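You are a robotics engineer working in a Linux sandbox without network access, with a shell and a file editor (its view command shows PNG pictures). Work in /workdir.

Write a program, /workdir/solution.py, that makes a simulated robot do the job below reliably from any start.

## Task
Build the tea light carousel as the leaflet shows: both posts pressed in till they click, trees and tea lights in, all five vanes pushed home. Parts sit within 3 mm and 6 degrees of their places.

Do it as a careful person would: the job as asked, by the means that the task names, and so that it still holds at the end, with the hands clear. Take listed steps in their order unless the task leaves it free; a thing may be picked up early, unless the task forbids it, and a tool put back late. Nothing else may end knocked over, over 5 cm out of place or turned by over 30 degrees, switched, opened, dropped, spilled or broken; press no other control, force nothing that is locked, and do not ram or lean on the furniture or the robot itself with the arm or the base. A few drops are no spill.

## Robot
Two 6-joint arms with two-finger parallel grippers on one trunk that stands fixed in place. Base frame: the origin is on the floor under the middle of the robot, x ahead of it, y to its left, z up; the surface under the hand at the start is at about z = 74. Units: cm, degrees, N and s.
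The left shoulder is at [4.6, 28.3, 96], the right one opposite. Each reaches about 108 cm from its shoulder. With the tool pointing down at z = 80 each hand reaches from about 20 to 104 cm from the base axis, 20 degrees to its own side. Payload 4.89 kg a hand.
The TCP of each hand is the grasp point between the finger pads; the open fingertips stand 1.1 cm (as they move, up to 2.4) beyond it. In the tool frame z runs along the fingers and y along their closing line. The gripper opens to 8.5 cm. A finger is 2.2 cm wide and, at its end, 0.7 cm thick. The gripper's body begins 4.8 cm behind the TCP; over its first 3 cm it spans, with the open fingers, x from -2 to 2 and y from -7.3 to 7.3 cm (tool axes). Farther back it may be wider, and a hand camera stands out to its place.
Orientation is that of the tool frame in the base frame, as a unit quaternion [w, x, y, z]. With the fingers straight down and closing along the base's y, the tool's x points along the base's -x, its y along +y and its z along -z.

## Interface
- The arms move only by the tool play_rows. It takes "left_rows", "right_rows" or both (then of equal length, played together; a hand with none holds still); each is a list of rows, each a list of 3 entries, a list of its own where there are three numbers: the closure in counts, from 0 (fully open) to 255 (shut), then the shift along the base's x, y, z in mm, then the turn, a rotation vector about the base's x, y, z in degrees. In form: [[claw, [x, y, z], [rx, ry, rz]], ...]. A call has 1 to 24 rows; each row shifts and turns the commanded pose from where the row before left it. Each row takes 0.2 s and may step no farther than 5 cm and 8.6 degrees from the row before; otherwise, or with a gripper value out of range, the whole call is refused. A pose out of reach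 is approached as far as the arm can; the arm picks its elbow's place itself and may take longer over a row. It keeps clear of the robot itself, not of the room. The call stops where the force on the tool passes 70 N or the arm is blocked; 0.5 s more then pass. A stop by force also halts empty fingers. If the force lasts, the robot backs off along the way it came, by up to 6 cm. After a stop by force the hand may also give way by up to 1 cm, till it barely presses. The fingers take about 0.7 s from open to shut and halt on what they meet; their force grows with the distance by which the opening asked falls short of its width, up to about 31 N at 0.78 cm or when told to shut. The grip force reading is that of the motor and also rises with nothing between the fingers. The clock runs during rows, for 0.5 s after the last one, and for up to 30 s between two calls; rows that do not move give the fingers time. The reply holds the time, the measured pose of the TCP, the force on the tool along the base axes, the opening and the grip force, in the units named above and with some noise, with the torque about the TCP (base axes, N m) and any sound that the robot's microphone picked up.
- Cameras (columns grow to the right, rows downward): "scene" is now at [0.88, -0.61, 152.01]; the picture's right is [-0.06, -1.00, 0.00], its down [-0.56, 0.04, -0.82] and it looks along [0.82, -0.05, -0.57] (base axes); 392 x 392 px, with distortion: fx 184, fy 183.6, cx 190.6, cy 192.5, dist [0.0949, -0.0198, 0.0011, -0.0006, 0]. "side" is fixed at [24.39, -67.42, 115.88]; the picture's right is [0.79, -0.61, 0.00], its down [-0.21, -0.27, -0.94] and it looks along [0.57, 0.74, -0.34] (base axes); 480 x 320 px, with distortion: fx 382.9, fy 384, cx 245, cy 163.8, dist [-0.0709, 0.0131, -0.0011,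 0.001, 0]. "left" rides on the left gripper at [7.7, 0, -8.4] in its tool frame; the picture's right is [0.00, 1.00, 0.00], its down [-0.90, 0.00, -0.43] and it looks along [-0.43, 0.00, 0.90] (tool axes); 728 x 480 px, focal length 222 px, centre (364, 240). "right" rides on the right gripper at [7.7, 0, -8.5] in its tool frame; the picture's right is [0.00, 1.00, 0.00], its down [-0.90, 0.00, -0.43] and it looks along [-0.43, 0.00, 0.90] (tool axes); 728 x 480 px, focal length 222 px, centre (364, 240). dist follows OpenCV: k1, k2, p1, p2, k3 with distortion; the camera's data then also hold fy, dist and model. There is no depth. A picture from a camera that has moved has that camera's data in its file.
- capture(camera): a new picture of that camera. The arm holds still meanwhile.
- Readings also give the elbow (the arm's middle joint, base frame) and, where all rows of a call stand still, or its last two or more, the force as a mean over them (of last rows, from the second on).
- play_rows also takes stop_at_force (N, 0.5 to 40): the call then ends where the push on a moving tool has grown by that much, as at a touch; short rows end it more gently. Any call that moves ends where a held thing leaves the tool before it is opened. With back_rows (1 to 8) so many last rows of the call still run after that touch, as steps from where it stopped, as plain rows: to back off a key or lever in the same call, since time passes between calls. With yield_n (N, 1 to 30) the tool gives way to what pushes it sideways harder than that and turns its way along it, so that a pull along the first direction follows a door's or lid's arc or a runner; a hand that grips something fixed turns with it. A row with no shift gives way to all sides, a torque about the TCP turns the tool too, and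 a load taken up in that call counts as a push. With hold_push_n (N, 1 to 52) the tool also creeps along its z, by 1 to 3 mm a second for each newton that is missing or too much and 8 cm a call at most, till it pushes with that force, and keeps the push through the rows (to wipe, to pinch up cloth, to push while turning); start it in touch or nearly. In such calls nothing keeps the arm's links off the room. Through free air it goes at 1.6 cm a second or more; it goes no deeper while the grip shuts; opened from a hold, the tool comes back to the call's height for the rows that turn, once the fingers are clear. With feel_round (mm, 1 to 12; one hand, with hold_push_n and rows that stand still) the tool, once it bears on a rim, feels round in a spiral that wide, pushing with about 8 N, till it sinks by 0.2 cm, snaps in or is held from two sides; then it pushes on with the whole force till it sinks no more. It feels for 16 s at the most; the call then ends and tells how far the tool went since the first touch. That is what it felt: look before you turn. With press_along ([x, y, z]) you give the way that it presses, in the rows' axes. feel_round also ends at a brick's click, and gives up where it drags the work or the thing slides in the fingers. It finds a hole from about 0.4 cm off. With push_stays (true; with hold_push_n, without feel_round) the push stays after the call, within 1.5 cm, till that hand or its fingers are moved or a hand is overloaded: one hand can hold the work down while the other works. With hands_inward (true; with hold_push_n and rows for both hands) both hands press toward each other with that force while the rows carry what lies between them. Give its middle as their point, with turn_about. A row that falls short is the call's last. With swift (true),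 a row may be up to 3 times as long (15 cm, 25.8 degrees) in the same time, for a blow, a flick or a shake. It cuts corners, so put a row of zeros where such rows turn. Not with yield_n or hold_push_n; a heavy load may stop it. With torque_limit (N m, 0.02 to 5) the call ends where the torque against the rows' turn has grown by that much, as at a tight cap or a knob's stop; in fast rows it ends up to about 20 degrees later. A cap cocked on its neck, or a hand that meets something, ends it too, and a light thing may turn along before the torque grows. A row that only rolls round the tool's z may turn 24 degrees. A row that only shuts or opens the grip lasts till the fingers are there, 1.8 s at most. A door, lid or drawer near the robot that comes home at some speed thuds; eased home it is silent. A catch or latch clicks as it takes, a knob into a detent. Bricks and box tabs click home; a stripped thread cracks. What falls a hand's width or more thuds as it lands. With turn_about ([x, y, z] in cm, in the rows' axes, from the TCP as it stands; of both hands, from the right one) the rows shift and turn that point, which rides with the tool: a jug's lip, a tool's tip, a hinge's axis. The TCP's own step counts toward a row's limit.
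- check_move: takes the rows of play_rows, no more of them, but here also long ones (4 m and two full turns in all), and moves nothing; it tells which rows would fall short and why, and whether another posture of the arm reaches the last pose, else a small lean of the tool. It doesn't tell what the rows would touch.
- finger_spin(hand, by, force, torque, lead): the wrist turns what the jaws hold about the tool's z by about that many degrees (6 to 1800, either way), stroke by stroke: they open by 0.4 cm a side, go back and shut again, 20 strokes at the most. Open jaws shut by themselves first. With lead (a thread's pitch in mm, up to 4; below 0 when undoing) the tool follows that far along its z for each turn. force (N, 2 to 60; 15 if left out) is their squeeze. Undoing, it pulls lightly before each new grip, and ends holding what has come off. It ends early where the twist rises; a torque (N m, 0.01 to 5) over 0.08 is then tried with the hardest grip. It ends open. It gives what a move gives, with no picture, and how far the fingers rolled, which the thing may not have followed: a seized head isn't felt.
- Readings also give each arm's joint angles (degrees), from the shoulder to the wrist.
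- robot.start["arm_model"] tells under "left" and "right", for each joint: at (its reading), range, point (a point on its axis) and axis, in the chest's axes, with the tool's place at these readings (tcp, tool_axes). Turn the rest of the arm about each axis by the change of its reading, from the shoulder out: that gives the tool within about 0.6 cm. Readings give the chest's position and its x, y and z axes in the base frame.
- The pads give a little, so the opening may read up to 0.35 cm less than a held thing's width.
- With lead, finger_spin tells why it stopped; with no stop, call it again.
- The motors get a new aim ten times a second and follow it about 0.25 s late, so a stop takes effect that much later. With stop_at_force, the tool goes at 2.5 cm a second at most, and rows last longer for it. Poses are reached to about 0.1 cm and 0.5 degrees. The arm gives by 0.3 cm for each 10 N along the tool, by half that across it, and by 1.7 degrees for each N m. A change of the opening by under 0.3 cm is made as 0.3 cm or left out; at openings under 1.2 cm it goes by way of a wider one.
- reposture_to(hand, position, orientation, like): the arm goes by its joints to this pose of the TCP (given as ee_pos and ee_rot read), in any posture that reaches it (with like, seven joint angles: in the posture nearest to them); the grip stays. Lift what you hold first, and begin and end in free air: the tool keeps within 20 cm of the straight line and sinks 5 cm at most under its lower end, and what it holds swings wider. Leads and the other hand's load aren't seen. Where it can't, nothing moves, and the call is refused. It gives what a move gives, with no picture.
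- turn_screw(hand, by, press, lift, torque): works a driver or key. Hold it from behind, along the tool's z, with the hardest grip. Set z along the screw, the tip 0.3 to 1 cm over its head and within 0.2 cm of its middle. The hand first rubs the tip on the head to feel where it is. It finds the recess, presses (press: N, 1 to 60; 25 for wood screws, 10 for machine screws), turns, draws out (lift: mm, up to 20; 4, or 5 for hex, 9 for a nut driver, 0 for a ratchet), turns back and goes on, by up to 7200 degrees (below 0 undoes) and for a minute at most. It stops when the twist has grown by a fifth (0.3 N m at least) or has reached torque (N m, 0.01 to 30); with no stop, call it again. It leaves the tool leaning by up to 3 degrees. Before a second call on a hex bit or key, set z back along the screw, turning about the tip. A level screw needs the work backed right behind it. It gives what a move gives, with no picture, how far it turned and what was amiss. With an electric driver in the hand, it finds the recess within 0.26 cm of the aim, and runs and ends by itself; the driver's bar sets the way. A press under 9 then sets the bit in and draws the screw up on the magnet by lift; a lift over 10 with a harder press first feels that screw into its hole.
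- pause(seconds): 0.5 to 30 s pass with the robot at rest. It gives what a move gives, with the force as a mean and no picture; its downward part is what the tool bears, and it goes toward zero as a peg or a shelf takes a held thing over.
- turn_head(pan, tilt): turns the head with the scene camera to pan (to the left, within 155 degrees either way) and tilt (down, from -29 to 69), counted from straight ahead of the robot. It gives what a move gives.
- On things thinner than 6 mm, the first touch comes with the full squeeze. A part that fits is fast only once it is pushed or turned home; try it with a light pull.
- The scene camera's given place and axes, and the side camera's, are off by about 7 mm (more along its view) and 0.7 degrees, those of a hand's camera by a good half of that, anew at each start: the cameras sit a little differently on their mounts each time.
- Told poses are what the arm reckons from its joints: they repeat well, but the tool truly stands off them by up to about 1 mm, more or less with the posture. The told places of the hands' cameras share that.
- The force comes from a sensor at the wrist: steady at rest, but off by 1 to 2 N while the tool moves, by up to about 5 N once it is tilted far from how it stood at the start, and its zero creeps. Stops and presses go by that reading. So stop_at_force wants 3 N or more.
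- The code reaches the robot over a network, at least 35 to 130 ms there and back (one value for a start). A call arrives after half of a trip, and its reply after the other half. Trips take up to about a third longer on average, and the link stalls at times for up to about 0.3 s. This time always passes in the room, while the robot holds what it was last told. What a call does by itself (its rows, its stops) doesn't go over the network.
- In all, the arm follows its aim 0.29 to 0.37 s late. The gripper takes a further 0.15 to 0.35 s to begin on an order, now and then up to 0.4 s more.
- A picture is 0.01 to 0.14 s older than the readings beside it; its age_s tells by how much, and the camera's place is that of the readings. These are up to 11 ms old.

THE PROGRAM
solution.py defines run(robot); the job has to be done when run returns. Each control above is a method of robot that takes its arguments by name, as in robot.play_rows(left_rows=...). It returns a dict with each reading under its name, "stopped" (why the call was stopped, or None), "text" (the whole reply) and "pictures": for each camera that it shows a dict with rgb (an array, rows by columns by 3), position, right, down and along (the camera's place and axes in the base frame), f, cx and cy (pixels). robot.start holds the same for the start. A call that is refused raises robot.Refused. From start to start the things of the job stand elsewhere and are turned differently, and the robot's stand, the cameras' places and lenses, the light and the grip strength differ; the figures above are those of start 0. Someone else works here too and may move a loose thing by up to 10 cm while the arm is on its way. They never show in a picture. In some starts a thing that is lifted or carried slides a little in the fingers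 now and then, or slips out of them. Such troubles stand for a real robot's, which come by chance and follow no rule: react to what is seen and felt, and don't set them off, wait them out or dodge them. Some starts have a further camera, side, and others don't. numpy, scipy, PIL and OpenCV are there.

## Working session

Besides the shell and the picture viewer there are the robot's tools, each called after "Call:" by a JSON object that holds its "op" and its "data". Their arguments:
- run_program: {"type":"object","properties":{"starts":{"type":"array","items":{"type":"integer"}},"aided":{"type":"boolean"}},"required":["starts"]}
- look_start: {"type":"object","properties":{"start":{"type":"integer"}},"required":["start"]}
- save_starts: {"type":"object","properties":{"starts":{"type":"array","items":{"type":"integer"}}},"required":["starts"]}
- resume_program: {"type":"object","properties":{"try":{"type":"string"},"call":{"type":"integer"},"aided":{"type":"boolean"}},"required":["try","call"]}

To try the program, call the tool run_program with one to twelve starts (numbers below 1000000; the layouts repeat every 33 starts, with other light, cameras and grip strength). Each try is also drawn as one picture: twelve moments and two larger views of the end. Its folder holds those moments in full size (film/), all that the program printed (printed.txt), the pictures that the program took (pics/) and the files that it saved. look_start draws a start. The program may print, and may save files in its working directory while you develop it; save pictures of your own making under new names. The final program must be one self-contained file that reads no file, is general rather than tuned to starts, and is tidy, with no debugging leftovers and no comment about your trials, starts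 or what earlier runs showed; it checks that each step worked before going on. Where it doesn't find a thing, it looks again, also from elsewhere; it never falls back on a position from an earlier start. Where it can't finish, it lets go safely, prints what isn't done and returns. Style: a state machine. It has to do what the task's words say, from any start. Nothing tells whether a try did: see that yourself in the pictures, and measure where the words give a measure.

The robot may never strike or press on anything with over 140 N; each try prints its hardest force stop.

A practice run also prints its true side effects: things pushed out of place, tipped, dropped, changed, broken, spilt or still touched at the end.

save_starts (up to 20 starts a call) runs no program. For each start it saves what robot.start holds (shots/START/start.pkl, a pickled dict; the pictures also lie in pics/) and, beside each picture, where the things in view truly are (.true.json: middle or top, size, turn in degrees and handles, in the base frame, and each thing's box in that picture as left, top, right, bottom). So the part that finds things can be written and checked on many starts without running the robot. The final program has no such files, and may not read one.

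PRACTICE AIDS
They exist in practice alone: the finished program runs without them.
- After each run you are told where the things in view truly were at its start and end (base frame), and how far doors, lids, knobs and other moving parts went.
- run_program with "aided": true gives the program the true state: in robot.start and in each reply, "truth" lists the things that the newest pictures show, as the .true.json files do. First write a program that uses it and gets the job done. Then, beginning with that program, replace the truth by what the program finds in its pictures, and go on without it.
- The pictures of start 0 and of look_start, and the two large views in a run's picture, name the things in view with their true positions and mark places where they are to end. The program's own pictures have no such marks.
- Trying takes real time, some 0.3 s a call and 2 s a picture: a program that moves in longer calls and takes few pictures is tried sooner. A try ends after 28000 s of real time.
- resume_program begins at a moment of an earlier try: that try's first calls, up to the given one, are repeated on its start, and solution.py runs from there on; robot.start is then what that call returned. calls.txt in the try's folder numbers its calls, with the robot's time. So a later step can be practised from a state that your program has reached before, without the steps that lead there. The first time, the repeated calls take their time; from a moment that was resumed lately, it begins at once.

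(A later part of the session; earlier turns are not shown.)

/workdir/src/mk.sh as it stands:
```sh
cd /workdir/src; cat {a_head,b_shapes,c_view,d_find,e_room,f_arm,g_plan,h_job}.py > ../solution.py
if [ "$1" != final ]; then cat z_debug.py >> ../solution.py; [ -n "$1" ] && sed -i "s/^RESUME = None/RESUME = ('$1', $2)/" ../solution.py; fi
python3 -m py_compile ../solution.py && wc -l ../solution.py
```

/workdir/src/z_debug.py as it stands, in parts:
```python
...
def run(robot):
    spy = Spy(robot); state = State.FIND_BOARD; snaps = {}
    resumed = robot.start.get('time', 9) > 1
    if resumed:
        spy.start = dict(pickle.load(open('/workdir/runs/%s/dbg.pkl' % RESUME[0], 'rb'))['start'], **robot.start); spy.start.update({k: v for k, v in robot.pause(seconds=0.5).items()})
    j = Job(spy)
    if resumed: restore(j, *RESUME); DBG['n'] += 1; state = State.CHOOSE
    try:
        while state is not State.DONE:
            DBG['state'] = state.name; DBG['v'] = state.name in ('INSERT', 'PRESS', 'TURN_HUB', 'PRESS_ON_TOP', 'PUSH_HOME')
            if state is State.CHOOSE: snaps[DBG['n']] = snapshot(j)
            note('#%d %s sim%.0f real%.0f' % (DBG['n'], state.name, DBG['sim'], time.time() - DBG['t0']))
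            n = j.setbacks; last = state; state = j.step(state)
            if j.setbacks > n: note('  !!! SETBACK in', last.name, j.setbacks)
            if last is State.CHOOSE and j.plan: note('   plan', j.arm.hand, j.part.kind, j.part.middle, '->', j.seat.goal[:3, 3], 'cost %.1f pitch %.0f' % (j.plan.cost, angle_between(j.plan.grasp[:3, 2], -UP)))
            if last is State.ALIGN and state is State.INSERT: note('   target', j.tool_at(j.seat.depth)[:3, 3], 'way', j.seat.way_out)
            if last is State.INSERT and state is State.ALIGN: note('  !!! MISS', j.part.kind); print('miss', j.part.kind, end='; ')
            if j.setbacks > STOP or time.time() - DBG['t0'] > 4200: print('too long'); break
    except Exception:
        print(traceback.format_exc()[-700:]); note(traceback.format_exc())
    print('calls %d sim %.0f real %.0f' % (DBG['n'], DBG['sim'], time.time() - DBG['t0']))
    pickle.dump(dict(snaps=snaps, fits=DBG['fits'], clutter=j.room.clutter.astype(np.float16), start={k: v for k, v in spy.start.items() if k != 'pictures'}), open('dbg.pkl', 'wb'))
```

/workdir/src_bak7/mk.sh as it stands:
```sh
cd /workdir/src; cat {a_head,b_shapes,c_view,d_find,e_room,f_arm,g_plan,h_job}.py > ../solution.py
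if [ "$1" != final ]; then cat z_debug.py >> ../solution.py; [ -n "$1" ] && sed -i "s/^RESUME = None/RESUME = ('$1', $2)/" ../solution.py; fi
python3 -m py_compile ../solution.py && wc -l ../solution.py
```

```bash
cd /workdir/src; cat h_job.py
```

```text
# --------------------------------------------------------------------------- the job

MAX_SETBACKS = 10          # in a row, without a further part going home
MAX_PUSHES = 7             # on one vane
OVERVIEWS = ((55, 32, 106), (62, 20, 112), (50, 42, 112))
SURVEY_SPOTS = ((-18, 38), (-2, 33), (-2, 17), (-18, 20), (-18, 3), (-2, 2))
SURVEY_SHIFTS = ((0, 0, 30), (5, 6, 27), (-5, -4, 27))
SEARCH_ORDER = ("turntable", "bridge", "hub", "vane", "tree", "light", "post", "spindle")
PLAY = {"base": ((0.4, 0.4, 0.1), 0.03, 3.0), "turntable": (0.1, 0.5, 10.0),
        "spindle": (0.02, 0.3, 0.1), "hub": ((0.35, 0.35, 0.1), 3.0, 10.0)}
SLIPS = [frame(turn([0, angle, 0]), (x, 0, z)) for angle in (0, -10, 10) for x in (0, -0.6, 0.6) for z in (0, -0.6, 0.6)]
PEG_NUDGES = 0.13 * np.array(sorted(((i + j / 2, 0.87 * j) for i in range(-5, 6) for j in range(-2, 3)),
                                    key=lambda nudge: np.hypot(nudge[0] / 2.3 - 0.03, nudge[1]))[:23])
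TAB_NUDGES = np.array([(0.06, -0.05), (-0.1, -0.05), (0.0, 0.12), (0.0, -0.2), (-0.25, 0.0), (0.2, -0.05), (-0.15, 0.2), (-0.15, -0.25)])
DELICATE = ("light", "vane")                  # parts that bear only a very light push
SHORTFALLS = {"tree": 0.35, "post": 0.45}     # a part that stops farther than this from its seat has missed it; else 0.3
LEAD_IN = 0.25             # the gap from which a part is felt into its seat
SLOT_BEARING = -58.0       # where the next slot is turned to
HANDY_BEARING = -90.0      # the middle of the right arm's range round the hub
LAST_BEARINGS = (-18.0, -90.0, -162.0)    # where the leaflet shows vanes


class State(Enum):
    FIND_BOARD = auto()    # take a first look over the table
    SURVEY = auto()        # take pictures of the whole board
    IDENTIFY = auto()      # find the base and the loose parts in them
    CALIBRATE = auto()     # find out how the cameras sit on the hands
    CHOOSE = auto()        # settle on the next part, its seat, the arm and the grasp
    AIM = auto()           # measure where the seat is
    FIND = auto()          # measure where the part is
    SHOVE = auto()         # slide a part that cannot be gripped into the open
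    PICK = auto()          # grip the part and lift it
    TRANSPORT = auto()     # take it to just before its seat
    ALIGN = auto()         # line it up by a picture of both
    INSERT = auto()        # feel it into the seat
    PRESS = auto()         # press a post in till it clicks
    TURN_HUB = auto()      # turn the hub by the held vane, and push that home
    RELEASE = auto()       # let go and draw back
    PRESS_ON_TOP = auto()  # press a post that the grip could not
    CHECK = auto()         # see whether the part sits in its place
    PUSH_HOME = auto()     # push in a vane that the fitting of later ones has jolted
    GAUGE = auto()         # measure how far the vanes stand out of their slots
    INSPECT = auto()       # see whether all parts still do
    AFTER_DROP = auto()    # draw the empty fingers back from a part that has slipped out
    RECOVER = auto()       # get ready for a fresh look after a setback
    FINISH = auto()        # let go, get the hands out of the way and report
    DONE = auto()


class Job:
    """The state machine; each state is the method of its name, which gives the next state."""

    def __init__(self, robot):
        self.robot, self.room = robot, Room()
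        self.arms = [Arm(robot, hand, self.room) for hand in HANDS]
        self.seats = leaflet()
        self.base, self.hub = self.seats[0], self.seats[-1].bearer
        self.part = self.seat = self.plan = self.spin = self.aimed = None
        self.views = []
        self.calibrated = False
        self.setbacks = self.misses = self.record = 0

    def run(self, state=State.FIND_BOARD):
        while state is not State.DONE:
            state = self.step(state)

    def step(self, state):
        try:
            return getattr(self, state.name.lower())()
        except (Setback, self.robot.Refused) as setback:
            print(f"{state.name}: {setback}")
            self.setbacks += 1
            if isinstance(setback, Dropped):
                self.arm.held = None
            if self.setbacks > MAX_SETBACKS + 2:
                return State.DONE if state is State.FINISH else State.FINISH
            return State.AFTER_DROP if isinstance(setback, Dropped) else State.RECOVER

    # ----------------------------------------------------------------------- helpers

    def use(self, arm):
        """Makes arm the working one, with the other out of its way."""
        if arm is not self.arm:
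            self.arm.park()
            self.arm = arm

    def loose(self, kind=None):
        built = self.base.load()
        return [part for part in self.room.parts if part not in built and kind in (None, part.kind)]

    def can_grip(self, part):
        return bool(cheapest(Plan(arm, part) for arm in self.arms))

    def forget(self, part):
        self.room.parts = self.room.others(part)

    def refit(self, seat, parts, views, prior, spins=(0,), sigmas=WIDE):
        """Fits some parts as one with a seat's part, whose load moves along; gives the share of their edges that are seen."""
        pose = seat.part.pose
        shape = Group([Thing(part.kind, inverse(pose) @ part.pose) for part in parts])
        pose, support = best_fit(shape, [pose @ yawed(angle) for angle in spins], views, prior, sigmas, self.room.others(*parts))
        if support > RECOGNISED:
            seat.move(pose)
        return support

    def locate(self, seat, views):
        """Measures where a part that bears others is; tells whether it was seen."""
        spins = range(-36, 36, 12) if seat.kind == "hub" else (0,)
        seen = self.refit(seat, seat.body(), views, leeway(*PLAY[seat.kind]), spins) > RECOGNISED
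        if seen and seat.kind == "hub" and 1 < len(seat.body()) <= len(seat.borne):
            self.refit(seat, [seat.part], views, leeway(0.15, 1.5, 0.7), sigmas=WIDE[2:])
        return seen

    def locate_bearer(self, seat, views):
        """Measures the base and what bears a seat, unless that is the spindle, hidden under the hub."""
        seen = self.locate(self.base, views)
        if seat.bearer is self.base or (seat.kind == "hub" and seat.part):
            return seen
        return self.locate(seat.bearer, views)

    def look_at(self, part, farther=0.0):
        slant = 55.0 if part.kind in ("post", "spindle", "hub") else 38.0
        return self.arm.look(part.middle[None], 12.5 + 0.9 * np.linalg.norm(part.half) + farther, skip=[part], slant=slant)

    def weigh_up_grip(self, view):
        """Measures how the held part sits between the pads."""
        arm = self.arm
        pads = backed(view.tool, 0.7 - fingertip(arm.width))
        in_pads = inverse(pads) @ view.tool @ arm.in_hand
        shape, others = Group([Thing(self.part.kind, in_pads)]), self.room.others(self.part)
        pose, support = fit(shape, pads, [view], leeway((0.08, 0.02, 0.08), (0.3, 1.0), 0.3, pads), WIDE[2:], others)
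        if support < CERTAIN + 0.05:
            prior = leeway((0.25, 0.02, 0.25), (1.0, 8.0), 1.0, pads)
            slipped, backing = max((fit(shape, pads, [view], prior, WIDE[1:], others, pads @ slip) for slip in SLIPS), key=lambda result: result[1])
            if backing > max(support + 0.12, RECOGNISED):
                pose, support = slipped, backing
        if support > 0.3:
            arm.in_hand = inverse(view.tool) @ pose @ in_pads
        self.part.pose = view.tool @ arm.in_hand

    def tool_at(self, gap):
        """The tool's pose that puts the held part that far before its seat."""
        return self.seat.drawn(gap) @ self.spin @ inverse(self.arm.in_hand)

    def shortfall(self):
        """How far the held part still is from its seat."""
        arm, seat = self.arm, self.seat
        self.part.pose, goal = arm.pose @ arm.in_hand, seat.goal
        if seat.kind == "tree" and seat.bearer:    # the turntable tips under the push
            turntable = seat.bearer.part
            tip = np.concatenate([0.015 * UP, unit(np.cross(UP, (goal - turntable.pose)[:3, 3]))])
            tipped = [nudged(turntable.pose, angle * tip) for angle in (0, 4, 8)]
            pose, support = best_fit(turntable.shape, tipped, [arm.picture()], leeway(0.07, 2.0), WIDE[2:], self.room.others(turntable))
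            goal = (pose if support > 0.55 else tipped[-1]) @ seat.place
        return seat.way_out @ (self.part.pose - goal)[:3, 3]

    def feel_for_slot(self, beyond):
        """Pushes the held vane lightly against the hub, and slides its tab up till it sinks into the slot."""
        arm, rest = self.arm, self.arm.force
        arm.probe(beyond, 0.15, rest)
        for _ in range(13):
            if self.shortfall() > 0.3:
                beyond = shifted(beyond, 0.06 * UP)
                arm.play([shifted(arm.aim, 0.06 * UP)], still=2)
                arm.probe(beyond, 0.12, rest)

    def let_go(self):
        """Opens the fingers a little and draws them back."""
        arm = self.arm
        arm.held = None
        arm.relax()
        arm.grip(max(arm.width, HOLDS[self.part.kind].width) + SLACK)
        arm.slide(backed(arm.aim, APPROACH))

    def pushes_on(self, seat):
        """Each arm's best push on the outer end of a post or a vane."""
        end = (VANE_LENGTH + 3, 0, 0) if seat.kind == "vane" else (POST_LENGTH + 3) * UP
        return [Push(arm, seat.part, carry(seat.part.pose, end), -3 * seat.way_out, seat.kind == "vane") for arm in self.arms]

    def get_ready(self, pushes):
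        """Takes the shut fingers to the start of the easiest of some pushes, and gives that."""
        for push in sorted(pushes, key=lambda push: push.cost + (push.arm is not self.arm)):
            if np.isfinite(push.cost):
                self.use(push.arm)
                self.arm.grip(0)
                if self.arm.travel(push.tool):
                    return push
        raise Setback(f"the {pushes[0].part.kind} cannot be reached for a push")

    def sits_home(self, seat, views):
        """Looks for a seat's part near its place. Gives whether it is there, and its pose unless it was not seen."""
        part, others = seat.part, self.room.others(seat.part)
        play = leeway((0.1, 0.1, 0.005), 0.05) if seat.kind == "light" else leeway(0.06, 1.5)
        pose, support = fit(part.shape, seat.rest, views, play, WIDE[2:], others)
        if not seat.home or support < 0.5:
            elsewhere, backing = settle(part.kind, part.pose, views, others)
            if backing > support + 0.07:
                pose, support = elsewhere, backing
        return support > RECOGNISED and seat.holds(pose), pose if support > RECOGNISED else None

    def verify(self, seat):
        """Takes a close look at a seat's part, and tells whether it is home. If not, it is noted as loose or lost."""
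        part = seat.part
        for farther in (0.0, 5.0):
            views = self.look_at(part, farther)
            self.locate_bearer(seat, views)
            home, pose = self.sits_home(seat, views)
            if home:
                seat.home, part.pose = True, seat.rest if seat.tight else pose
                return True
        seat.home = False
        if pose is None:
            self.forget(part)
        else:
            part.pose = pose
        if pose is None or seat.kind != "vane" or seat.misfit(pose)[0] > SLOT_DEPTH:
            seat.vacate()
        return False

    def gauge_vanes(self):
        """Looks at the hub from above, and notes which of the fitted vanes stand out of their slots."""
        hub, others = self.hub.part, self.room.others
        views = self.arm.look(hub.middle[None], 21.0, skip=self.hub.load(), slant=30.0)
        supports = {seat: 0.0 for seat in self.hub.borne if seat.part}
        for seat in supports:
            seat.part.pose = seat.rest
        self.locate(self.base, views)
        if not self.locate(self.hub, views) and not self.verify(self.hub):
            return
        for _ in range(2):
            for seat in supports:
                guesses = [shifted(seat.rest, out * seat.way_out) for out in (0.0, 0.5, 1.0)]
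                prior = leeway((0.3, 0.1, 0.1), (2.0, 1.5), 1.0, seat.rest)
                seat.part.pose, supports[seat] = best_fit(seat.part.shape, guesses, views, prior, WIDE[2:], others(seat.part))
            hub.pose = fit(hub.shape, hub.pose, views, leeway(0.15, 0.05), WIDE[2:], others(hub))[0]
        for seat, support in supports.items():
            seat.home = support > 0.55 and seat.standout < min(0.13 + 0.03 * seat.pushes, 0.22)
        for seat, support in supports.items():
            if support <= 0.55:
                self.verify(seat)

    # ----------------------------------------------------------------------- finding things

    def find_board(self):
        self.views = []
        for arm in self.arms:
            arm.park()
        for arm in self.arms:
            self.use(arm)
            places = np.roll(OVERVIEWS, -self.setbacks, 0) * [1, arm.side, 1]
            views = arm.picture_from([frame(tool_turn(0, 10), place) for place in places])
            arm.eye.balance(views)
            self.views += views
        if not self.room.find_board(self.views):
            raise Setback("the board was not found")
        return State.SURVEY

    def survey(self):
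        self.views = []
        dx, dy, height = SURVEY_SHIFTS[self.setbacks % len(SURVEY_SHIFTS)]
        for arm in sorted(self.arms, key=lambda arm: arm is not self.arm):
            self.use(arm)
            arm.set_fingers(FULL_WIDTH)
            R, views = tool_turn(-10 * arm.side, 15), []
            for x, y in SURVEY_SPOTS:
                pose = frame(R, carry(self.room.board.pose, (x + dx, (y + dy) * arm.side, height)) - R @ MOUNT[:3, 3])
                views += arm.picture_from([shifted(pose, (-back, 0, up)) for back in (0, 4, 9, 15) for up in (0, 4, 8)])
            arm.eye.balance(views)
            self.views += views
        return State.IDENTIFY

    def identify(self):
        room, views = self.room, self.views
        votes = room.votes_round_board(views, 19.0, 46.0)
        if not self.calibrated:
            room.map_clutter(views)
            self.base.part = Thing("base", self.spot_base(votes))
            room.parts = [self.base.part]
            for kind in ("tree", "post"):
                room.identify(kind, 2, votes, views)
            return State.CALIBRATE
        self.follow_base(votes)
        for part in self.loose():
            self.forget(part)
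            if room.settle(part, nearest(views, part.middle)) > CERTAIN and room.could_hold(part):
                room.parts.append(part)
        missing = []
        for kind in SEARCH_ORDER:
            count = sum(seat.kind == kind and not seat.part for seat in self.seats) - len(self.loose(kind))
            if count and kind == "spindle":
                for view in views:
                    view.overlook(room.board, [part for part in room.parts if part.kind in ("bridge", "vane")])
< truncated lines 297-396 >
...places(self.room, part):
            first = cheapest(Plan(arm, part, place) for arm in self.arms)
            if first:
                part.pose = place.goal
                second = cheapest(Plan(arm, part, seat) for arm in self.arms for seat in seats)
                part.pose = pose
                if second:
                    return first
        return None

    def plan_to_turn(self, wanted):
        """A plan to grip the fitted vane that can bring the wanted slot farthest toward the arm."""
        sense = np.sign(wrap(SLOT_BEARING - wanted.bearing))
        fitted = sorted((seat for seat in wanted.bearer.borne if seat.part), key=lambda seat: sense * wrap(seat.bearing - HANDY_BEARING))
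        return next(filter(None, (cheapest([Plan(self.arms[1], seat.part, seat)]) for seat in fitted)), None)

    # ----------------------------------------------------------------------- fitting one part

    def aim(self):
        seat = self.seat
        spots = [seat.drawn(seat.depth)[:3, 3]]
        if seat.kind == "bridge":
            spots = carry(seat.drawn(seat.depth), [(-POST_SPAN, 0, 0), (POST_SPAN, 0, 0)])
        views = self.arm.look(np.array(spots), 17.0, skip=seat.bearer.body(), slant=55.0 if seat.kind in ("hub", "vane") else 38.0)
        if not self.locate_bearer(seat, views):
            raise Setback(f"the {seat.bearer.kind} is not where it was")
        self.views, self.aimed = [], seat.bearer.part.pose
        return State.PICK if seat.part else State.FIND

    def find(self):
        part = self.part
        expected = Thing(part.kind, part.pose)
        for farther in (0.0, 4.0):
            self.views = self.look_at(part, farther)
            support = self.room.settle(part, self.views)
            if support > 0.58 and self.room.could_hold(part):
                return State.PICK if self.plan else State.SHOVE
            if support < 0.35:
                break
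        self.forget(part)
        self.room.phantoms.append(expected)
        raise Setback(f"the {part.kind} is not where it was")

    def shove(self):
        part, rest = self.part, self.part.pose
        self.setbacks += 1
        if self.can_grip(part):
            return State.CHOOSE
        for spot, way in shoves(self.room, part):
            pushes = [Push(arm, part, spot, way) for arm in self.arms]
            part.pose = shifted(rest, way)
            helps = cheapest(pushes) and self.can_grip(part)
            part.pose = rest
            if helps:
                start, arm = self.get_ready(pushes).tool, self.arm
                arm.feel(shifted(start, way), 0.3, 10.0)
                back = shifted(arm.pose, -0.7 * unit(way))
                part.pose = shifted(rest, (back - start)[:3, 3])
                arm.arrive(line(arm.aim, back, 0.4) + line(back, shifted(back, APPROACH * UP), 1.0))
                self.room.settle(part, self.look_at(part, 3.0))
                return State.CHOOSE
        raise Setback(f"the {part.kind} cannot be gripped where it lies")

    def pick(self):
        arm, part, seat, hold = self.arm, self.part, self.seat, HOLDS[self.part.kind]
        plan = cheapest([Plan(arm, part, seat)])
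        if not plan:
            self.setbacks += 1
            return State.CHOOSE
        part.pose = plan.pose
        arm.set_fingers(hold.width + SLACK)
        if not arm.travel(backed(part.pose @ plan.grasp, APPROACH)):
            raise Setback(f"there is no clear way to the {part.kind}")
        view, others = arm.picture(), self.room.others(part)
        pose, support = fit(part.shape, part.pose, [view], leeway(0.1, 1.0), FINE, others)
        if support < 0.35:
            if not seat.part:
                self.forget(part)
            raise Setback(f"the {part.kind} is no longer there")
        part.pose = fit(part.shape, part.pose, self.views + [view], leeway(0.1, 1.0), FINE, others)[0]
        grasp = part.pose @ plan.grasp
        if not arm.feel(grasp, 0.4, 6.0) and apart(arm.pose, grasp)[0] > 0.3:
            arm.slide(backed(grasp, APPROACH))
            raise Setback(f"the fingers met something on their way to the {part.kind}")
        arm.grip(hold.closed)
        if not hold.least < arm.width < hold.width + 0.35:
            self.let_go()
            raise Setback(f"the fingers did not close on the {part.kind} as they should")
        arm.held = part
        arm.in_hand = shifted(inverse(plan.grasp), carry(inverse(arm.pose), grasp[:3, 3]) * [1, 0, 1])
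        if seat.part:
            self.spin = np.eye(4)
            return State.TURN_HUB
        near_seat = seat.bearer and np.linalg.norm(part.middle - carry(seat.goal, part.centre)) < 2.5
        way = (seat.depth + HOVER) * seat.way_out if near_seat else 2.5 * UP
        arm.slide(shifted(arm.aim, way), 0.5)
        self.weigh_up_grip(arm.picture())
        return State.TRANSPORT

    def transport(self):
        arm, seat = self.arm, self.seat
        spins = HOLDS[seat.kind].spins
        spins = spins[::len(spins) // seat.symmetry]
        grasps = spins @ inverse(arm.in_hand)
        rolls = arm.kinematics.solve(seat.goal @ grasps)[0][:, 5] - arm.kinematics.solve(arm.aim)[0][5]
        costs = delivery_strain(arm, self.part, grasps, seat, give=0.25) + np.abs(rolls) / 200
        for index in np.argsort(costs)[:min(4, np.isfinite(costs).sum())]:
            self.spin = spins[index]
            if arm.travel(self.tool_at(seat.depth + HOVER + 1.5)):
                return State.ALIGN
        raise Setback(f"there is no clear way for the {seat.kind}")

    def align(self):
        arm, seat = self.arm, self.seat
        arm.slide(self.tool_at(seat.depth + HOVER), 0.5)
        view = arm.picture()
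        self.weigh_up_grip(view)
        if seat.bearer and seat.kind != "hub":
            shift = 0.1 if self.misses else 0.03
            seat.bearer.move(self.aimed)
            parts = [seat.bearer.part] if seat.kind == "vane" else seat.bearer.body()
            if self.refit(seat.bearer, parts, [view], leeway((shift, shift, 0.008), 0.15, 0.5), sigmas=WIDE[2:]) < 0.3:
                raise Setback(f"the {seat.bearer.kind} is not where it was")
        return State.INSERT

    def insert(self):
        arm, seat = self.arm, self.seat
        if seat.kind == "vane":
            nudges = TAB_NUDGES @ [UP, np.cross(UP, seat.way_out)]
        else:
            closing = self.tool_at(0)[:3, 1]
            nudges = (PEG_NUDGES + arm.bias) @ [np.cross(closing, seat.way_out), closing]
        if seat.kind == "tree" and seat.bearer:    # the hole moves outward as the turntable tips under the push
            nudges += 0.07 * yawed(seat.bearing)[:3, 0]
        hover, lead_in, beyond = (shifted(self.tool_at(gap), nudges[self.misses]) for gap in (seat.depth + HOVER, seat.depth + LEAD_IN, -1.2))
        arm.clicked = False
        if arm.arrive(line(arm.aim, hover, 0.5) + line(hover, lead_in, 0.4), touch=4.0):
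            if seat.kind == "vane" and seat.bearer:
                self.feel_for_slot(beyond)
            elif seat.kind in DELICATE:
                arm.probe(beyond, 0.1, arm.force)
            else:
                arm.feel(beyond, 0.15, 4.0)
        short, before = self.shortfall(), np.inf
        allowed = SHORTFALLS.get(seat.kind, 0.3) + kept_off(seat.kind, inverse(arm.in_hand)) / 2
        while allowed < short < before - 0.1 and seat.kind not in ("tree", *DELICATE):    # it may only have grazed the rim
            arm.feel(beyond, 0.15, 9.0 if short < seat.depth - 0.25 else 4.0)
            short, before = self.shortfall(), short
        if not seat.bearer:
            return State.RELEASE
        if short < allowed:
            if self.misses and seat.kind != "vane":
                arm.bias += 0.7 * PEG_NUDGES[self.misses]
            return {"post": State.PRESS, "vane": State.TURN_HUB}.get(seat.kind, State.RELEASE)
        if short > seat.depth + 0.35:    # the part is farther from the camera than it seemed to be
            sight = (self.part.pose - arm.pose @ arm.eye.mount)[:3, 3]
            arm.in_hand = inverse(arm.pose) @ shifted(self.part.pose, sight * (seat.depth - short) / (sight @ seat.way_out))
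        arm.slide(shifted(arm.aim, (max(seat.depth - short, 0) + HOVER) * seat.way_out), 0.4)
        self.misses += 1
        if self.misses == len(nudges):
            raise Setback(f"the {seat.kind} does not go in")
        return State.ALIGN

    def press(self):
        arm = self.arm
        for pose in line(arm.aim, shifted(arm.aim, -1.8 * self.seat.way_out), 0.2):
            if not arm.clicked:
                arm.play([pose], still=2)
        return State.RELEASE

    def turn_hub(self):
        arm, seat, hub = self.arm, self.seat, self.seat.bearer
        seat.part, seat.home, self.part.pose = self.part, True, seat.goal
        centre = (self.base.part.pose @ hub.bearer.place @ hub.place)[:3, 3]
        hub.move(yawed(heading(hub.part.pose[:3, 0]), centre))
        turns = np.arange(-99, 100, 3)
        hubs = np.array([hub.part.pose @ yawed(angle) for angle in turns])
        tools = hubs @ seat.place @ inverse(arm.in_hand)
        steps = np.array([backed(tools, by) for by in (0, APPROACH)])
        blocked = turns[np.isinf(strain(arm, steps, HOLDS["vane"].width + SLACK, hub.load())) & (turns != 0)]
        limits = blocked[blocked < 0].max(initial=-102) + 3, blocked[blocked > 0].min(initial=102) - 3
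        wishes = [wrap(SLOT_BEARING - slot.bearing) for slot in hub.borne if not slot.home]
        wishes = wishes or [wrap(bearing - seat.bearing) for bearing in LAST_BEARINGS]
        angle = np.clip(min(wishes, key=lambda wish: abs(wish - np.clip(wish, *limits))), *limits)
        poses = line(arm.aim, self.tool_at(0), 0.2, 1.5)
        for pose in line(hub.part.pose, hub.part.pose @ yawed(angle), 1.0, 3.0):
            hub.move(pose)
            poses.append(self.tool_at(0))
        arm.play(poses, still=2)
        arm.probe(self.tool_at(-0.9), 0.12, arm.force)
        arm.play(line(arm.aim, shifted(arm.pose, 0.33 * seat.way_out), 0.1))
        return State.RELEASE

    def release(self):
        self.let_go()
        if not self.seat.bearer:
            self.setbacks += 1
            return State.CHOOSE
        return State.CHECK

    def check(self):
        seat = self.seat
        seat.part, self.part.pose = self.part, seat.rest
        seat.home = seat.kind == "post" and self.arm.clicked
        if not seat.home and not self.verify(seat):
            raise Setback(f"the {seat.kind} is not in its place")
        if seat.kind == "post" and not self.arm.clicked and not seat.pushes:
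            return State.PRESS_ON_TOP
        fitted = len(self.base.load())
        self.setbacks = 0 if fitted > self.record else self.setbacks + 1
        self.record = max(self.record, fitted)
        return State.CHOOSE

    def press_on_top(self):
        start, arm = self.get_ready(self.pushes_on(self.seat)).tool, self.arm
        arm.clicked = False
        for force in (20.0, 30.0, 40.0):
            if not arm.clicked:
                arm.feel(shifted(start, -6.0 * UP), 0.25, force)
        arm.slide(start)
        if not arm.clicked:
            print("the post took a full push without a click")
        self.seat.pushes += 1
        return State.CHECK

    def push_home(self):
        seat, balls = self.seat, gripper_balls(0)
        start = self.get_ready(self.pushes_on(seat)).tool
        arm, goal = self.arm, shifted(start, -4.6 * seat.way_out)
        poses = line(arm.aim, goal, 0.1)
        gaps = np.array([seat.part.clearance(carry(pose, balls[:, :3]), balls[:, 3]).min() for pose in poses])
        arm.slide(poses[np.argmax(gaps < 0.4)], 0.4)
        rest = arm.force
        arm.probe(goal, 0.08, rest)
        rise = seat.goal[:3, :3] @ (0, 0.6, 0.4)    # a sagging vane jams in its slot till its tip is raised
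        arm.play(line(arm.aim, shifted(arm.aim, rise + 0.04 * seat.way_out), 0.12), still=2)
        arm.probe(shifted(goal, rise), 0.08, rest)
        arm.play(line(arm.aim, shifted(arm.aim, 0.7 * seat.way_out), 0.08))
        arm.arrive(line(arm.aim, start, 0.5) + line(start, shifted(start, APPROACH * UP), 1.0))
        return State.GAUGE

    def gauge(self):
        self.gauge_vanes()
        return State.FINISH if all(seat.home for seat in self.seats) else State.CHOOSE

    # ----------------------------------------------------------------------- the end, and setbacks

    def inspect(self):
        views = self.arm.look(carry(self.base.part.pose, circle(4.0, 2.5, 4)), 24.0, skip=[self.base.part], slant=55.0)
        if not self.locate(self.base, views):
            return State.SURVEY
        for seat in self.seats:
            if seat.part and seat.kind == "turntable":
                self.locate(seat, views)
            elif seat.part and seat.kind in ("tree", "light") and not self.sits_home(seat, views)[0]:
                self.verify(seat)
        if self.hub.part:
            self.gauge_vanes()
        if not all(seat.part for seat in self.seats):
            return State.SURVEY
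        return State.FINISH if all(seat.home for seat in self.seats) else State.CHOOSE

    def recover(self):
        arm = self.arm
        if not self.calibrated:
            return State.FIND_BOARD if self.setbacks < MAX_SETBACKS else State.FINISH
        if arm.held and self.seat.part is arm.held:
            return State.RELEASE
        if arm.held:
            grasps = HOLDS[self.part.kind].spins @ inverse(arm.in_hand)
            places = [place for place in resting_places(self.room, self.part) if np.isfinite(delivery_strain(arm, self.part, grasps, place)).any()]
            if not places:
                return State.FINISH
            self.seat, self.misses = places[(self.setbacks - 1) % len(places)], 0
            return State.TRANSPORT
        if self.setbacks >= MAX_SETBACKS:
            return State.FINISH
        return State.INSPECT if self.seats[2].part and self.setbacks == 1 else State.SURVEY

    def after_drop(self):
        part, seat = self.part, self.seat
        part.pose = self.arm.pose @ self.arm.in_hand
        self.let_go()
        if seat.bearer and seat.misfit(part.pose)[0] < seat.depth + HOVER + 0.5:
            return State.CHECK
        self.forget(part)
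        return State.RECOVER

    def finish(self):
        undone = [seat.kind for seat in self.seats[1:] if not seat.home]
        print("not fitted: " + ", ".join(undone) if undone else "the carousel is built")
        arm = self.arm
        if arm.held:
            middle = carry(arm.aim @ arm.in_hand, arm.held.centre)
            for spot in roomy_spots(self.room, arm.held):
                if arm.travel(shifted(arm.aim, spot + 12 * UP - middle)):
                    break
            arm.feel(shifted(arm.aim, -25 * UP), 0.3, 4.0)
            self.let_go()
        arm.park()
        return State.DONE


def run(robot):
    Job(robot).run()
```

```bash
cd /workdir/src; sed -n 295,398p h_job.py; cat f_arm.py
```

```text
                for view in views:
                    view.overlook(room.board, [part for part in room.parts if part.kind in ("bridge", "vane")])
                votes = room.votes_round_board(views, 19.0, 46.0)
            if count and len(room.identify(kind, count, votes, views)) < count:
                missing.append(kind)
        for seat in self.seats:
            if not seat.part and seat.bearer.part and seat.kind != "post":
                seat.part = next((part for part in self.loose(seat.kind) if seat.holds(part.pose)), None)
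                seat.home = bool(seat.part)
        if missing and self.setbacks < 2:
            raise Setback("not found: " + ", ".join(missing))
        return State.CHOOSE

    def spot_base(self, votes):
        """The base's rough pose: the one among the places of its colours that shows the most of its edges."""
        fits = [fit(SHAPES["base"], pose, nearest(self.views, pose[:3, 3]), leeway(0.7, 0.03, 4.0), WIDE)
                for pose in islice(votes.search("base"), 3)]
        pose, support = max(fits, key=lambda result: result[1], default=(None, 0.0))
        if support < 0.15:
            raise Setback("the base was not found")
        return frame(pose[:3, :3], (*pose[:2, 3], self.room.mat + BASE_RISE))

    def follow_base(self, votes):
        """Makes sure where the base is, also if it has been moved."""
        before = self.base.part.pose
        if self.locate(self.base, nearest(self.views, before[:3, 3])):
            return
        for pose in islice(votes.search("base"), 5):
            turned = wrap(heading(pose[:3, 0]) - heading(before[:3, 0]), 180)
            self.base.move(frame(turn([0, 0, turned]) @ before[:3, :3], (*pose[:2, 3], before[2, 3])))
            if self.locate(self.base, nearest(self.views, pose[:3, 3])):
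                return
        self.base.move(before)
        raise Setback("the base was not found")

    def calibrate(self):
        base, heights = self.base.part, []
        for arm in sorted(self.arms, key=lambda arm: arm is not self.arm):
            self.use(arm)
            views = arm.look(carry(base.pose, [UP / 2]), 18.0, count=5, skip=[base], slant=30.0, rolling=True)
            arm.eye.mount = MOUNT.copy()
            if len(views) < 4 or fit_mount(arm.eye, [base], views) < RECOGNISED:
                arm.eye.mount = MOUNT.copy()
                raise Setback("the base did not show as it should")
            heights.append(base.pose[2, 3])
        self.room.table = np.mean(heights) - BASE_RISE - MAT_RISE
        self.room.find_board(self.views)
        self.room.map_clutter(self.views)
        self.room.parts = [base]
        self.calibrated = self.base.home = True
        return State.IDENTIFY

    # ----------------------------------------------------------------------- planning

    def choose(self):
        seats = [seat for seat in self.seats if not seat.home]
        if not seats:
            return State.INSPECT
        seat, proud = seats[0], [seat for seat in seats if seat.part]
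        if seat.kind == "vane":
            seat = max(proud, key=lambda seat: seat.standout) if proud else min(seats, key=lambda seat: abs(wrap(seat.bearing - HANDY_BEARING)))
        if self.setbacks >= MAX_SETBACKS or seat.pushes >= MAX_PUSHES:
            return State.FINISH
        if seat.part:
            self.seat = seat
            seat.pushes += 1
            if seat.pushes % 4 and cheapest(self.pushes_on(seat)):
                return State.PUSH_HOME
            self.plan = cheapest(Plan(arm, seat.part, seat) for arm in self.arms)
        else:
            self.plan = self.plan_for([seat] if seat.kind == "vane" else [other for other in seats if other.kind == seat.kind])
        if not self.plan and seat.kind == "vane" and abs(wrap(SLOT_BEARING - seat.bearing)) > 20:
            self.plan = self.plan_to_turn(seat)
        if not self.plan:
            self.part = next((part for part in self.loose(seat.kind) if not self.can_grip(part)), None)
            if not self.part:
                raise Setback(f"there is no way to fit a {seat.kind}")
            self.use(min(self.arms, key=lambda arm: np.linalg.norm(arm.kinematics.shoulder - self.part.middle)))
            return State.FIND
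        self.use(self.plan.arm)
        self.part, self.seat, self.misses = self.plan.part, self.plan.seat, 0
        return State.AIM if self.seat.bearer else State.FIND

    def plan_for(self, seats):
        """Pairs the loose parts with some like seats and gives a plan for the hardest pair that has one."""
        parts = self.loose(seats[0].kind)
        if not parts:
            raise Setback(f"no {seats[0].kind} was found")
        plans = [[cheapest(Plan(arm, part, seat) for arm in self.arms) for seat in seats] for part in parts]
        costs = np.array([[plan.cost if plan else 1e3 for plan in row] for row in plans])
        for i, j in sorted(zip(*linear_sum_assignment(costs)), key=lambda pair: -costs[pair]):
            plan = plans[i][j] or self.plan_a_detour(parts[i], seats)
            if plan:
                return plan
        return None

    def plan_a_detour(self, part, seats):
        """A plan that puts a part down where it can be gripped in a way that suits one of the seats."""
        if all(np.isinf(delivery_strain(arm, part, HOLDS[part.kind].poses, seat)).all() for arm in self.arms for seat in seats):
            return None
        pose = part.pose
        for place in resting_places(self.room, part):
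            first = cheapest(Plan(arm, part, place) for arm in self.arms)
            if first:


# --------------------------------------------------------------------------- the arm

FULL_WIDTH = 8.5
LINK_RADIUS = 5.2
ROUTE_GAP = 1.6            # wanted between the arm and anything else, away from a route's ends
ROUTE_HEIGHT = 8.0         # wanted between the TCP and the mat, away from a route's ends
LIGHT_PUSH = 1.2           # the loose base stands firm against this force at the hub
PARK = np.array([44.0, 44.0, 104.0])


class Setback(Exception):
    """A step went wrong in a way that calls for a fresh look."""


class Dropped(Setback):
    """The part has left the fingers."""


class Arm:
    """One arm: its moves, its fingers and its camera."""

    def __init__(self, robot, hand, room):
        self.robot, self.hand, self.room = robot, hand, room
        self.side = 1 if hand == "left" else -1
        self.kinematics = Kinematics(robot.start, hand)
        self.eye = Eye()
        self.reading = robot.start
        self.aim = self.pose
        self.claw = 0
        self.held = None
        self.in_hand = None
        self.clicked = False
        self.bias = np.array([0.04, 0.0])    # how far beyond and beside its seat a part has to be aimed

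    @property
    def pose(self):
        w, x, y, z = self.reading[self.hand + "_ee_rot"]
        return frame(Rotation.from_quat([x, y, z, w]).as_matrix(), self.reading[self.hand + "_ee_pos"])

    @property
    def width(self):
        return self.reading[self.hand + "_width"]

    @property
    def force(self):
        return np.array(self.reading.get(self.hand + "_mean force", self.reading[self.hand + "_force"]))

    def play(self, poses, still=0, touch=None):
        """Plays a row for each pose. Tells whether the tool got there without the touch that was looked out for."""
        poses = list(poses)
        poses += [poses[-1] if poses else self.aim] * still
        options = {"stop_at_force": touch} if touch else {}
        for first in range(0, len(poses), 24):
            chain = [self.aim] + poses[first:first + 24]
            rows = [[self.claw, (10 * (B[:3, 3] - A[:3, 3])).tolist(), turn_of(B[:3, :3] @ A[:3, :3].T).tolist()]
                    for A, B in zip(chain, chain[1:])]
            self.reading = self.robot.play_rows(**{self.hand + "_rows": rows}, **options)
            self.aim = chain[-1]
            self.clicked |= any(row.startswith("heard") and ("snap" in row or "click" in row) for row in self.reading["text"].splitlines())
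            stopped = self.reading["stopped"]
            if stopped or apart(self.aim, self.pose)[0] > 2.5:
                way = unit(chain[-1][:3, 3] - chain[0][:3, 3])
                self.aim = shifted(self.aim, way * (way @ (self.pose - self.aim)[:3, 3])) if touch else self.pose
            if self.held and ("left the tool" in (stopped or "") or self.width < HOLDS[self.held.kind].least):
                raise Dropped(f"the {self.held.kind} slipped out of the fingers")
            if stopped and not touch:
                raise Setback(stopped)
            if stopped:
                return False
        return True

    def arrive(self, poses, touch=None):
        """Like play, for poses that end in free air: it makes sure that the tool stands at the last one."""
        for _ in range(3):
            if not self.play(poses, still=2, touch=touch):
                return False
            distance, angle = apart(poses[-1], self.pose)
            if distance < 0.14 and angle < 0.8:
                self.aim = blend(self.aim, self.pose, 0.3)
                break
            self.aim = self.pose
            poses = line(self.aim, poses[-1], 1.0)
        if distance > 0.5 or angle > 2.5:
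            raise Setback("the arm did not get where it was sent")
        return True

    def slide(self, goal, step=1.0):
        self.arrive(line(self.aim, goal, step))

    def feel(self, goal, step, touch):
        """Moves straight toward goal; tells whether it got there without meeting anything."""
        return self.play(line(self.aim, goal, step), touch=touch)

    def probe(self, goal, step, rest):
        """Moves toward goal till a light resistance is met; the force is weighed against rest after each step."""
        way = unit((goal - self.aim)[:3, 3])
        for pose in line(self.aim, goal, step):
            if (rest - self.force) @ way < LIGHT_PUSH:
                self.play([pose], still=2)

    def relax(self):
        """Stops pushing on what the tool bears on."""
        self.play(line(self.aim, self.pose, 0.5))

    def set_fingers(self, width):
        self.claw = int(np.clip(round((FULL_WIDTH - width) * 30), 0, 255))

    def grip(self, width):
        self.set_fingers(width)
        self.play([], still=2)

    def picture(self):
        return View(self.robot.capture(camera=self.hand)["pictures"][self.hand], self.eye, self.width)

    def judge(self, poses, width, skip=(), load=None):
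        """For tool poses: the postures, the margin of reach, and the gap to each obstacle.

        load is a part's shape and its pose in the tool frame.
        """
        balls = gripper_balls(width)
        balls[:, 3] += np.where(balls[:, 2] < fingertip(width) - 3.5, 0.4, 0)
        if load:
            shape, in_hand = load
            balls = np.vstack([balls, np.column_stack([carry(in_hand, shape.balls[:, :3]), shape.balls[:, 3]])])
        q, reach = self.kinematics.solve(poses)
        joints = self.kinematics.place(q)[1]
        links = np.concatenate([joints, (joints[..., 1:, :] + joints[..., :-1, :]) / 2], -2)
        centres = np.concatenate([balls[:, :3] @ np.swapaxes(poses[..., :3, :3], -1, -2) + poses[..., None, :3, 3], links], -2)
        radii = np.concatenate([balls[:, 3], np.full(links.shape[-2], LINK_RADIUS)])
        other_hand = np.linalg.norm(centres[..., :2] - PARK[:2] * [1, -self.side], axis=-1) - radii - 16
        return q, np.minimum(reach, other_hand.min(-1)), self.room.gaps(centres, radii, skip)

    def leg(self, A, B):
        """Poses from A to B with the TCP on the straight line and the wrist's joints turning evenly."""
        distance, angle = apart(A, B)
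        (a, b), _ = self.kinematics.solve(np.array([A, B]))
        if angle < 20 and abs(a[5] - b[5]) < 120:
            return np.array(line(A, B, 1.0))
        shares = np.linspace(0, 1, 2 + int(max(distance, np.abs(b - a)[[0, 3, 4, 5]].sum() / 3.5)))[1:, None]
        poses = self.kinematics.place(a + shares * (b - a))[0]
        poses[:, :3, 3] = A[:3, 3] + shares * (B[:3, 3] - A[:3, 3])
        poses[-1] = B
        return poses

    def route(self, goal, width):
        """The shortest of some simple ways to goal that keeps clear of everything, as legs of poses with their reach and gaps."""
        skip = (self.held,)
        load = self.held and (self.held.shape, self.in_hand)
        ends = np.array([self.aim, goal])
        _, end_reach, end_gaps = self.judge(ends, width, skip, load)
        end_gaps = np.minimum(0.7 * end_gaps, end_gaps - 0.1)
        gates = []
        for end in ends:
            home = unit((self.kinematics.shoulder - end[:3, 3]) * [1, 1, 0])
            offsets = [rise * UP + back * home for rise, back in
                       ((0, 0), (2, 0), (4, 0), (8, 0), (14, 0), (21, 0), (4, 4), (9, 7), (16, 10), (23, 12), (1, 8), (4, 16), (0, 24))]
            gates.append([shifted(end, offset) for offset in offsets + [-6 * end[:3, 2], -12 * end[:3, 2]]])
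        judged = {}

        def clear_leg(key, A, B, roomy):
            if key not in judged:
                poses = self.leg(A, B)
                judged[key] = poses, *self.judge(poses, width, skip, load)[1:]
            poses, reach, gaps = judged[key]
            away = np.linalg.norm(poses[:, None, :3, 3] - ends[:, :3, 3], axis=2)
            wanted = np.minimum((end_gaps[:, None] + 0.2 * roomy * away).min(2), ROUTE_GAP if roomy else ROUTE_GAP / 2)
            lowest = np.minimum((ends[:, 2, 3] - 0.5 + 0.4 * away).min(1), self.room.mat + ROUTE_HEIGHT)
            return np.all(gaps >= wanted) and np.all(poses[:, 2, 3] > lowest) and reach.min() > min(0.1, end_reach.min() - 0.1)

        def length(pair):
            stops = np.array([ends[0], gates[0][pair[0]], gates[1][pair[1]], ends[1]])[:, :3, 3]
            return np.linalg.norm(np.diff(stops, axis=0), axis=1).sum()

        for roomy in (True, False):    # if need be, the first and last legs may pass closer to things
            for i, j in sorted(np.ndindex(len(gates[0]), len(gates[1])), key=length):
                legs = [((i, None), ends[0], gates[0][i], roomy)] * (i > 0) + [((None, j), gates[1][j], ends[1], roomy)] * (j > 0)
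                if all(clear_leg(*leg) for leg in legs + [((i, j), gates[0][i], gates[1][j], True)]):
                    return [judged[key] for key in ((i, None), (i, j), (None, j)) if key in judged]
        return None

    def travel(self, goal):
        """Goes to goal by a clear route, slowly where it is close to something. Tells whether there is a route."""
        legs = self.route(goal, self.width if self.held else max(self.width, FULL_WIDTH - self.claw / 30))
        if not legs:
            return False
        rows, last = [], self.aim
        for poses, _, gaps in legs:
            steps = np.clip(1.3 * gaps.min(0), 1.0, 3.2 if self.held else 4.6)
            for pose, following, step in zip(poses, poses[1:], steps):
                distance, angle = apart(last, following)
                if distance > step or angle > 8.4:
                    rows += line(last, pose, 4.9, 8.5)
                    last = pose
            rows += line(last, poses[-1], 4.9, 8.5) + [poses[-1]]
            last = poses[-1]
        self.arrive(rows[:-1])
        return True

    def park(self):
        goal = frame(tool_turn(0, 10), PARK * [1, self.side, 1])
        self.set_fingers(FULL_WIDTH)
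        if apart(self.aim, goal)[0] > 1.0 and not self.travel(goal):
            raise Setback(f"the {self.hand} arm has no clear way back")

    def picture_from(self, poses):
        """A list with a picture from the first of these tool poses that can be reached, or an empty one."""
        _, reach, gaps = self.judge(np.array(poses), FULL_WIDTH)
        for pose in np.array(poses)[(reach > 0.5) & (gaps.min(0) > 2.2)]:
            if self.travel(pose):
                return [self.picture()]
        return []

    def look(self, spots, distance, count=2, skip=(), slant=38.0, rolling=False):
        """Pictures of some spots from about that distance and slant, each from another side."""
        middle = spots.mean(0)
        ahead = heading(middle - self.kinematics.shoulder)
        turns = np.array([tool_turn(ahead + yaw, pitch, roll) for yaw in range(-75, 76, 25)
                          for pitch in range(0, 61, 15) for roll in (0, -75, 75, -150, 150)])
        ranges = np.repeat(distance * np.array([1.0, 1.25, 1.6]), len(turns))
        turns = np.tile(turns, (3, 1, 1))
        sights = turns @ turn([0, -11, 0])[:, 2]
        eyes = middle - ranges[:, None] * sights
        poses = np.array([frame(R, eye - R @ MOUNT[:3, 3]) for R, eye in zip(turns, eyes)])
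        q, reach, gaps = self.judge(poses, FULL_WIDTH)
        lines = spots[:, None, None] + np.arange(1.0, 12.0, 0.8)[:, None] * unit(eyes - spots[:, None])[:, :, None]
        hidden = np.mean(self.room.gaps(lines, 0.0, skip).min(0) < 0.25, 0)
        cost = 3 * (ranges / distance - 1) + 5 * hidden + np.abs(np.degrees(np.arccos(-sights[:, 2])) - slant) / 30
        cost[(reach < 0.8) | (gaps.min(0) < 2.2)] = np.inf
        self.set_fingers(FULL_WIDTH)
        views = []
        for _ in range(count + 6):
            best = np.argmin(cost + np.abs(q - self.kinematics.solve(self.aim)[0]).sum(1) / 300)
            if len(views) == count or np.isinf(cost[best]):
                break
            if self.travel(poses[best]):
                if self.width < FULL_WIDTH - 0.3:
                    self.grip(FULL_WIDTH)
                views.append(self.picture())
                cost += 3 * np.exp(-np.degrees(np.arccos(np.clip(sights @ sights[best], -1, 1))) / 30)
                cost += 4 * rolling * np.exp(-np.abs(q[:, 5] - q[best, 5]) / 50)
            cost[best] = np.inf
        return views
```

```bash
cd /workdir/src; sed -i 's/> 4200: print/> 6000: print/' z_debug.py; cp -r /workdir/src /workdir/src_bak8; bash mk.sh
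```

```text
2388 ../solution.py
```

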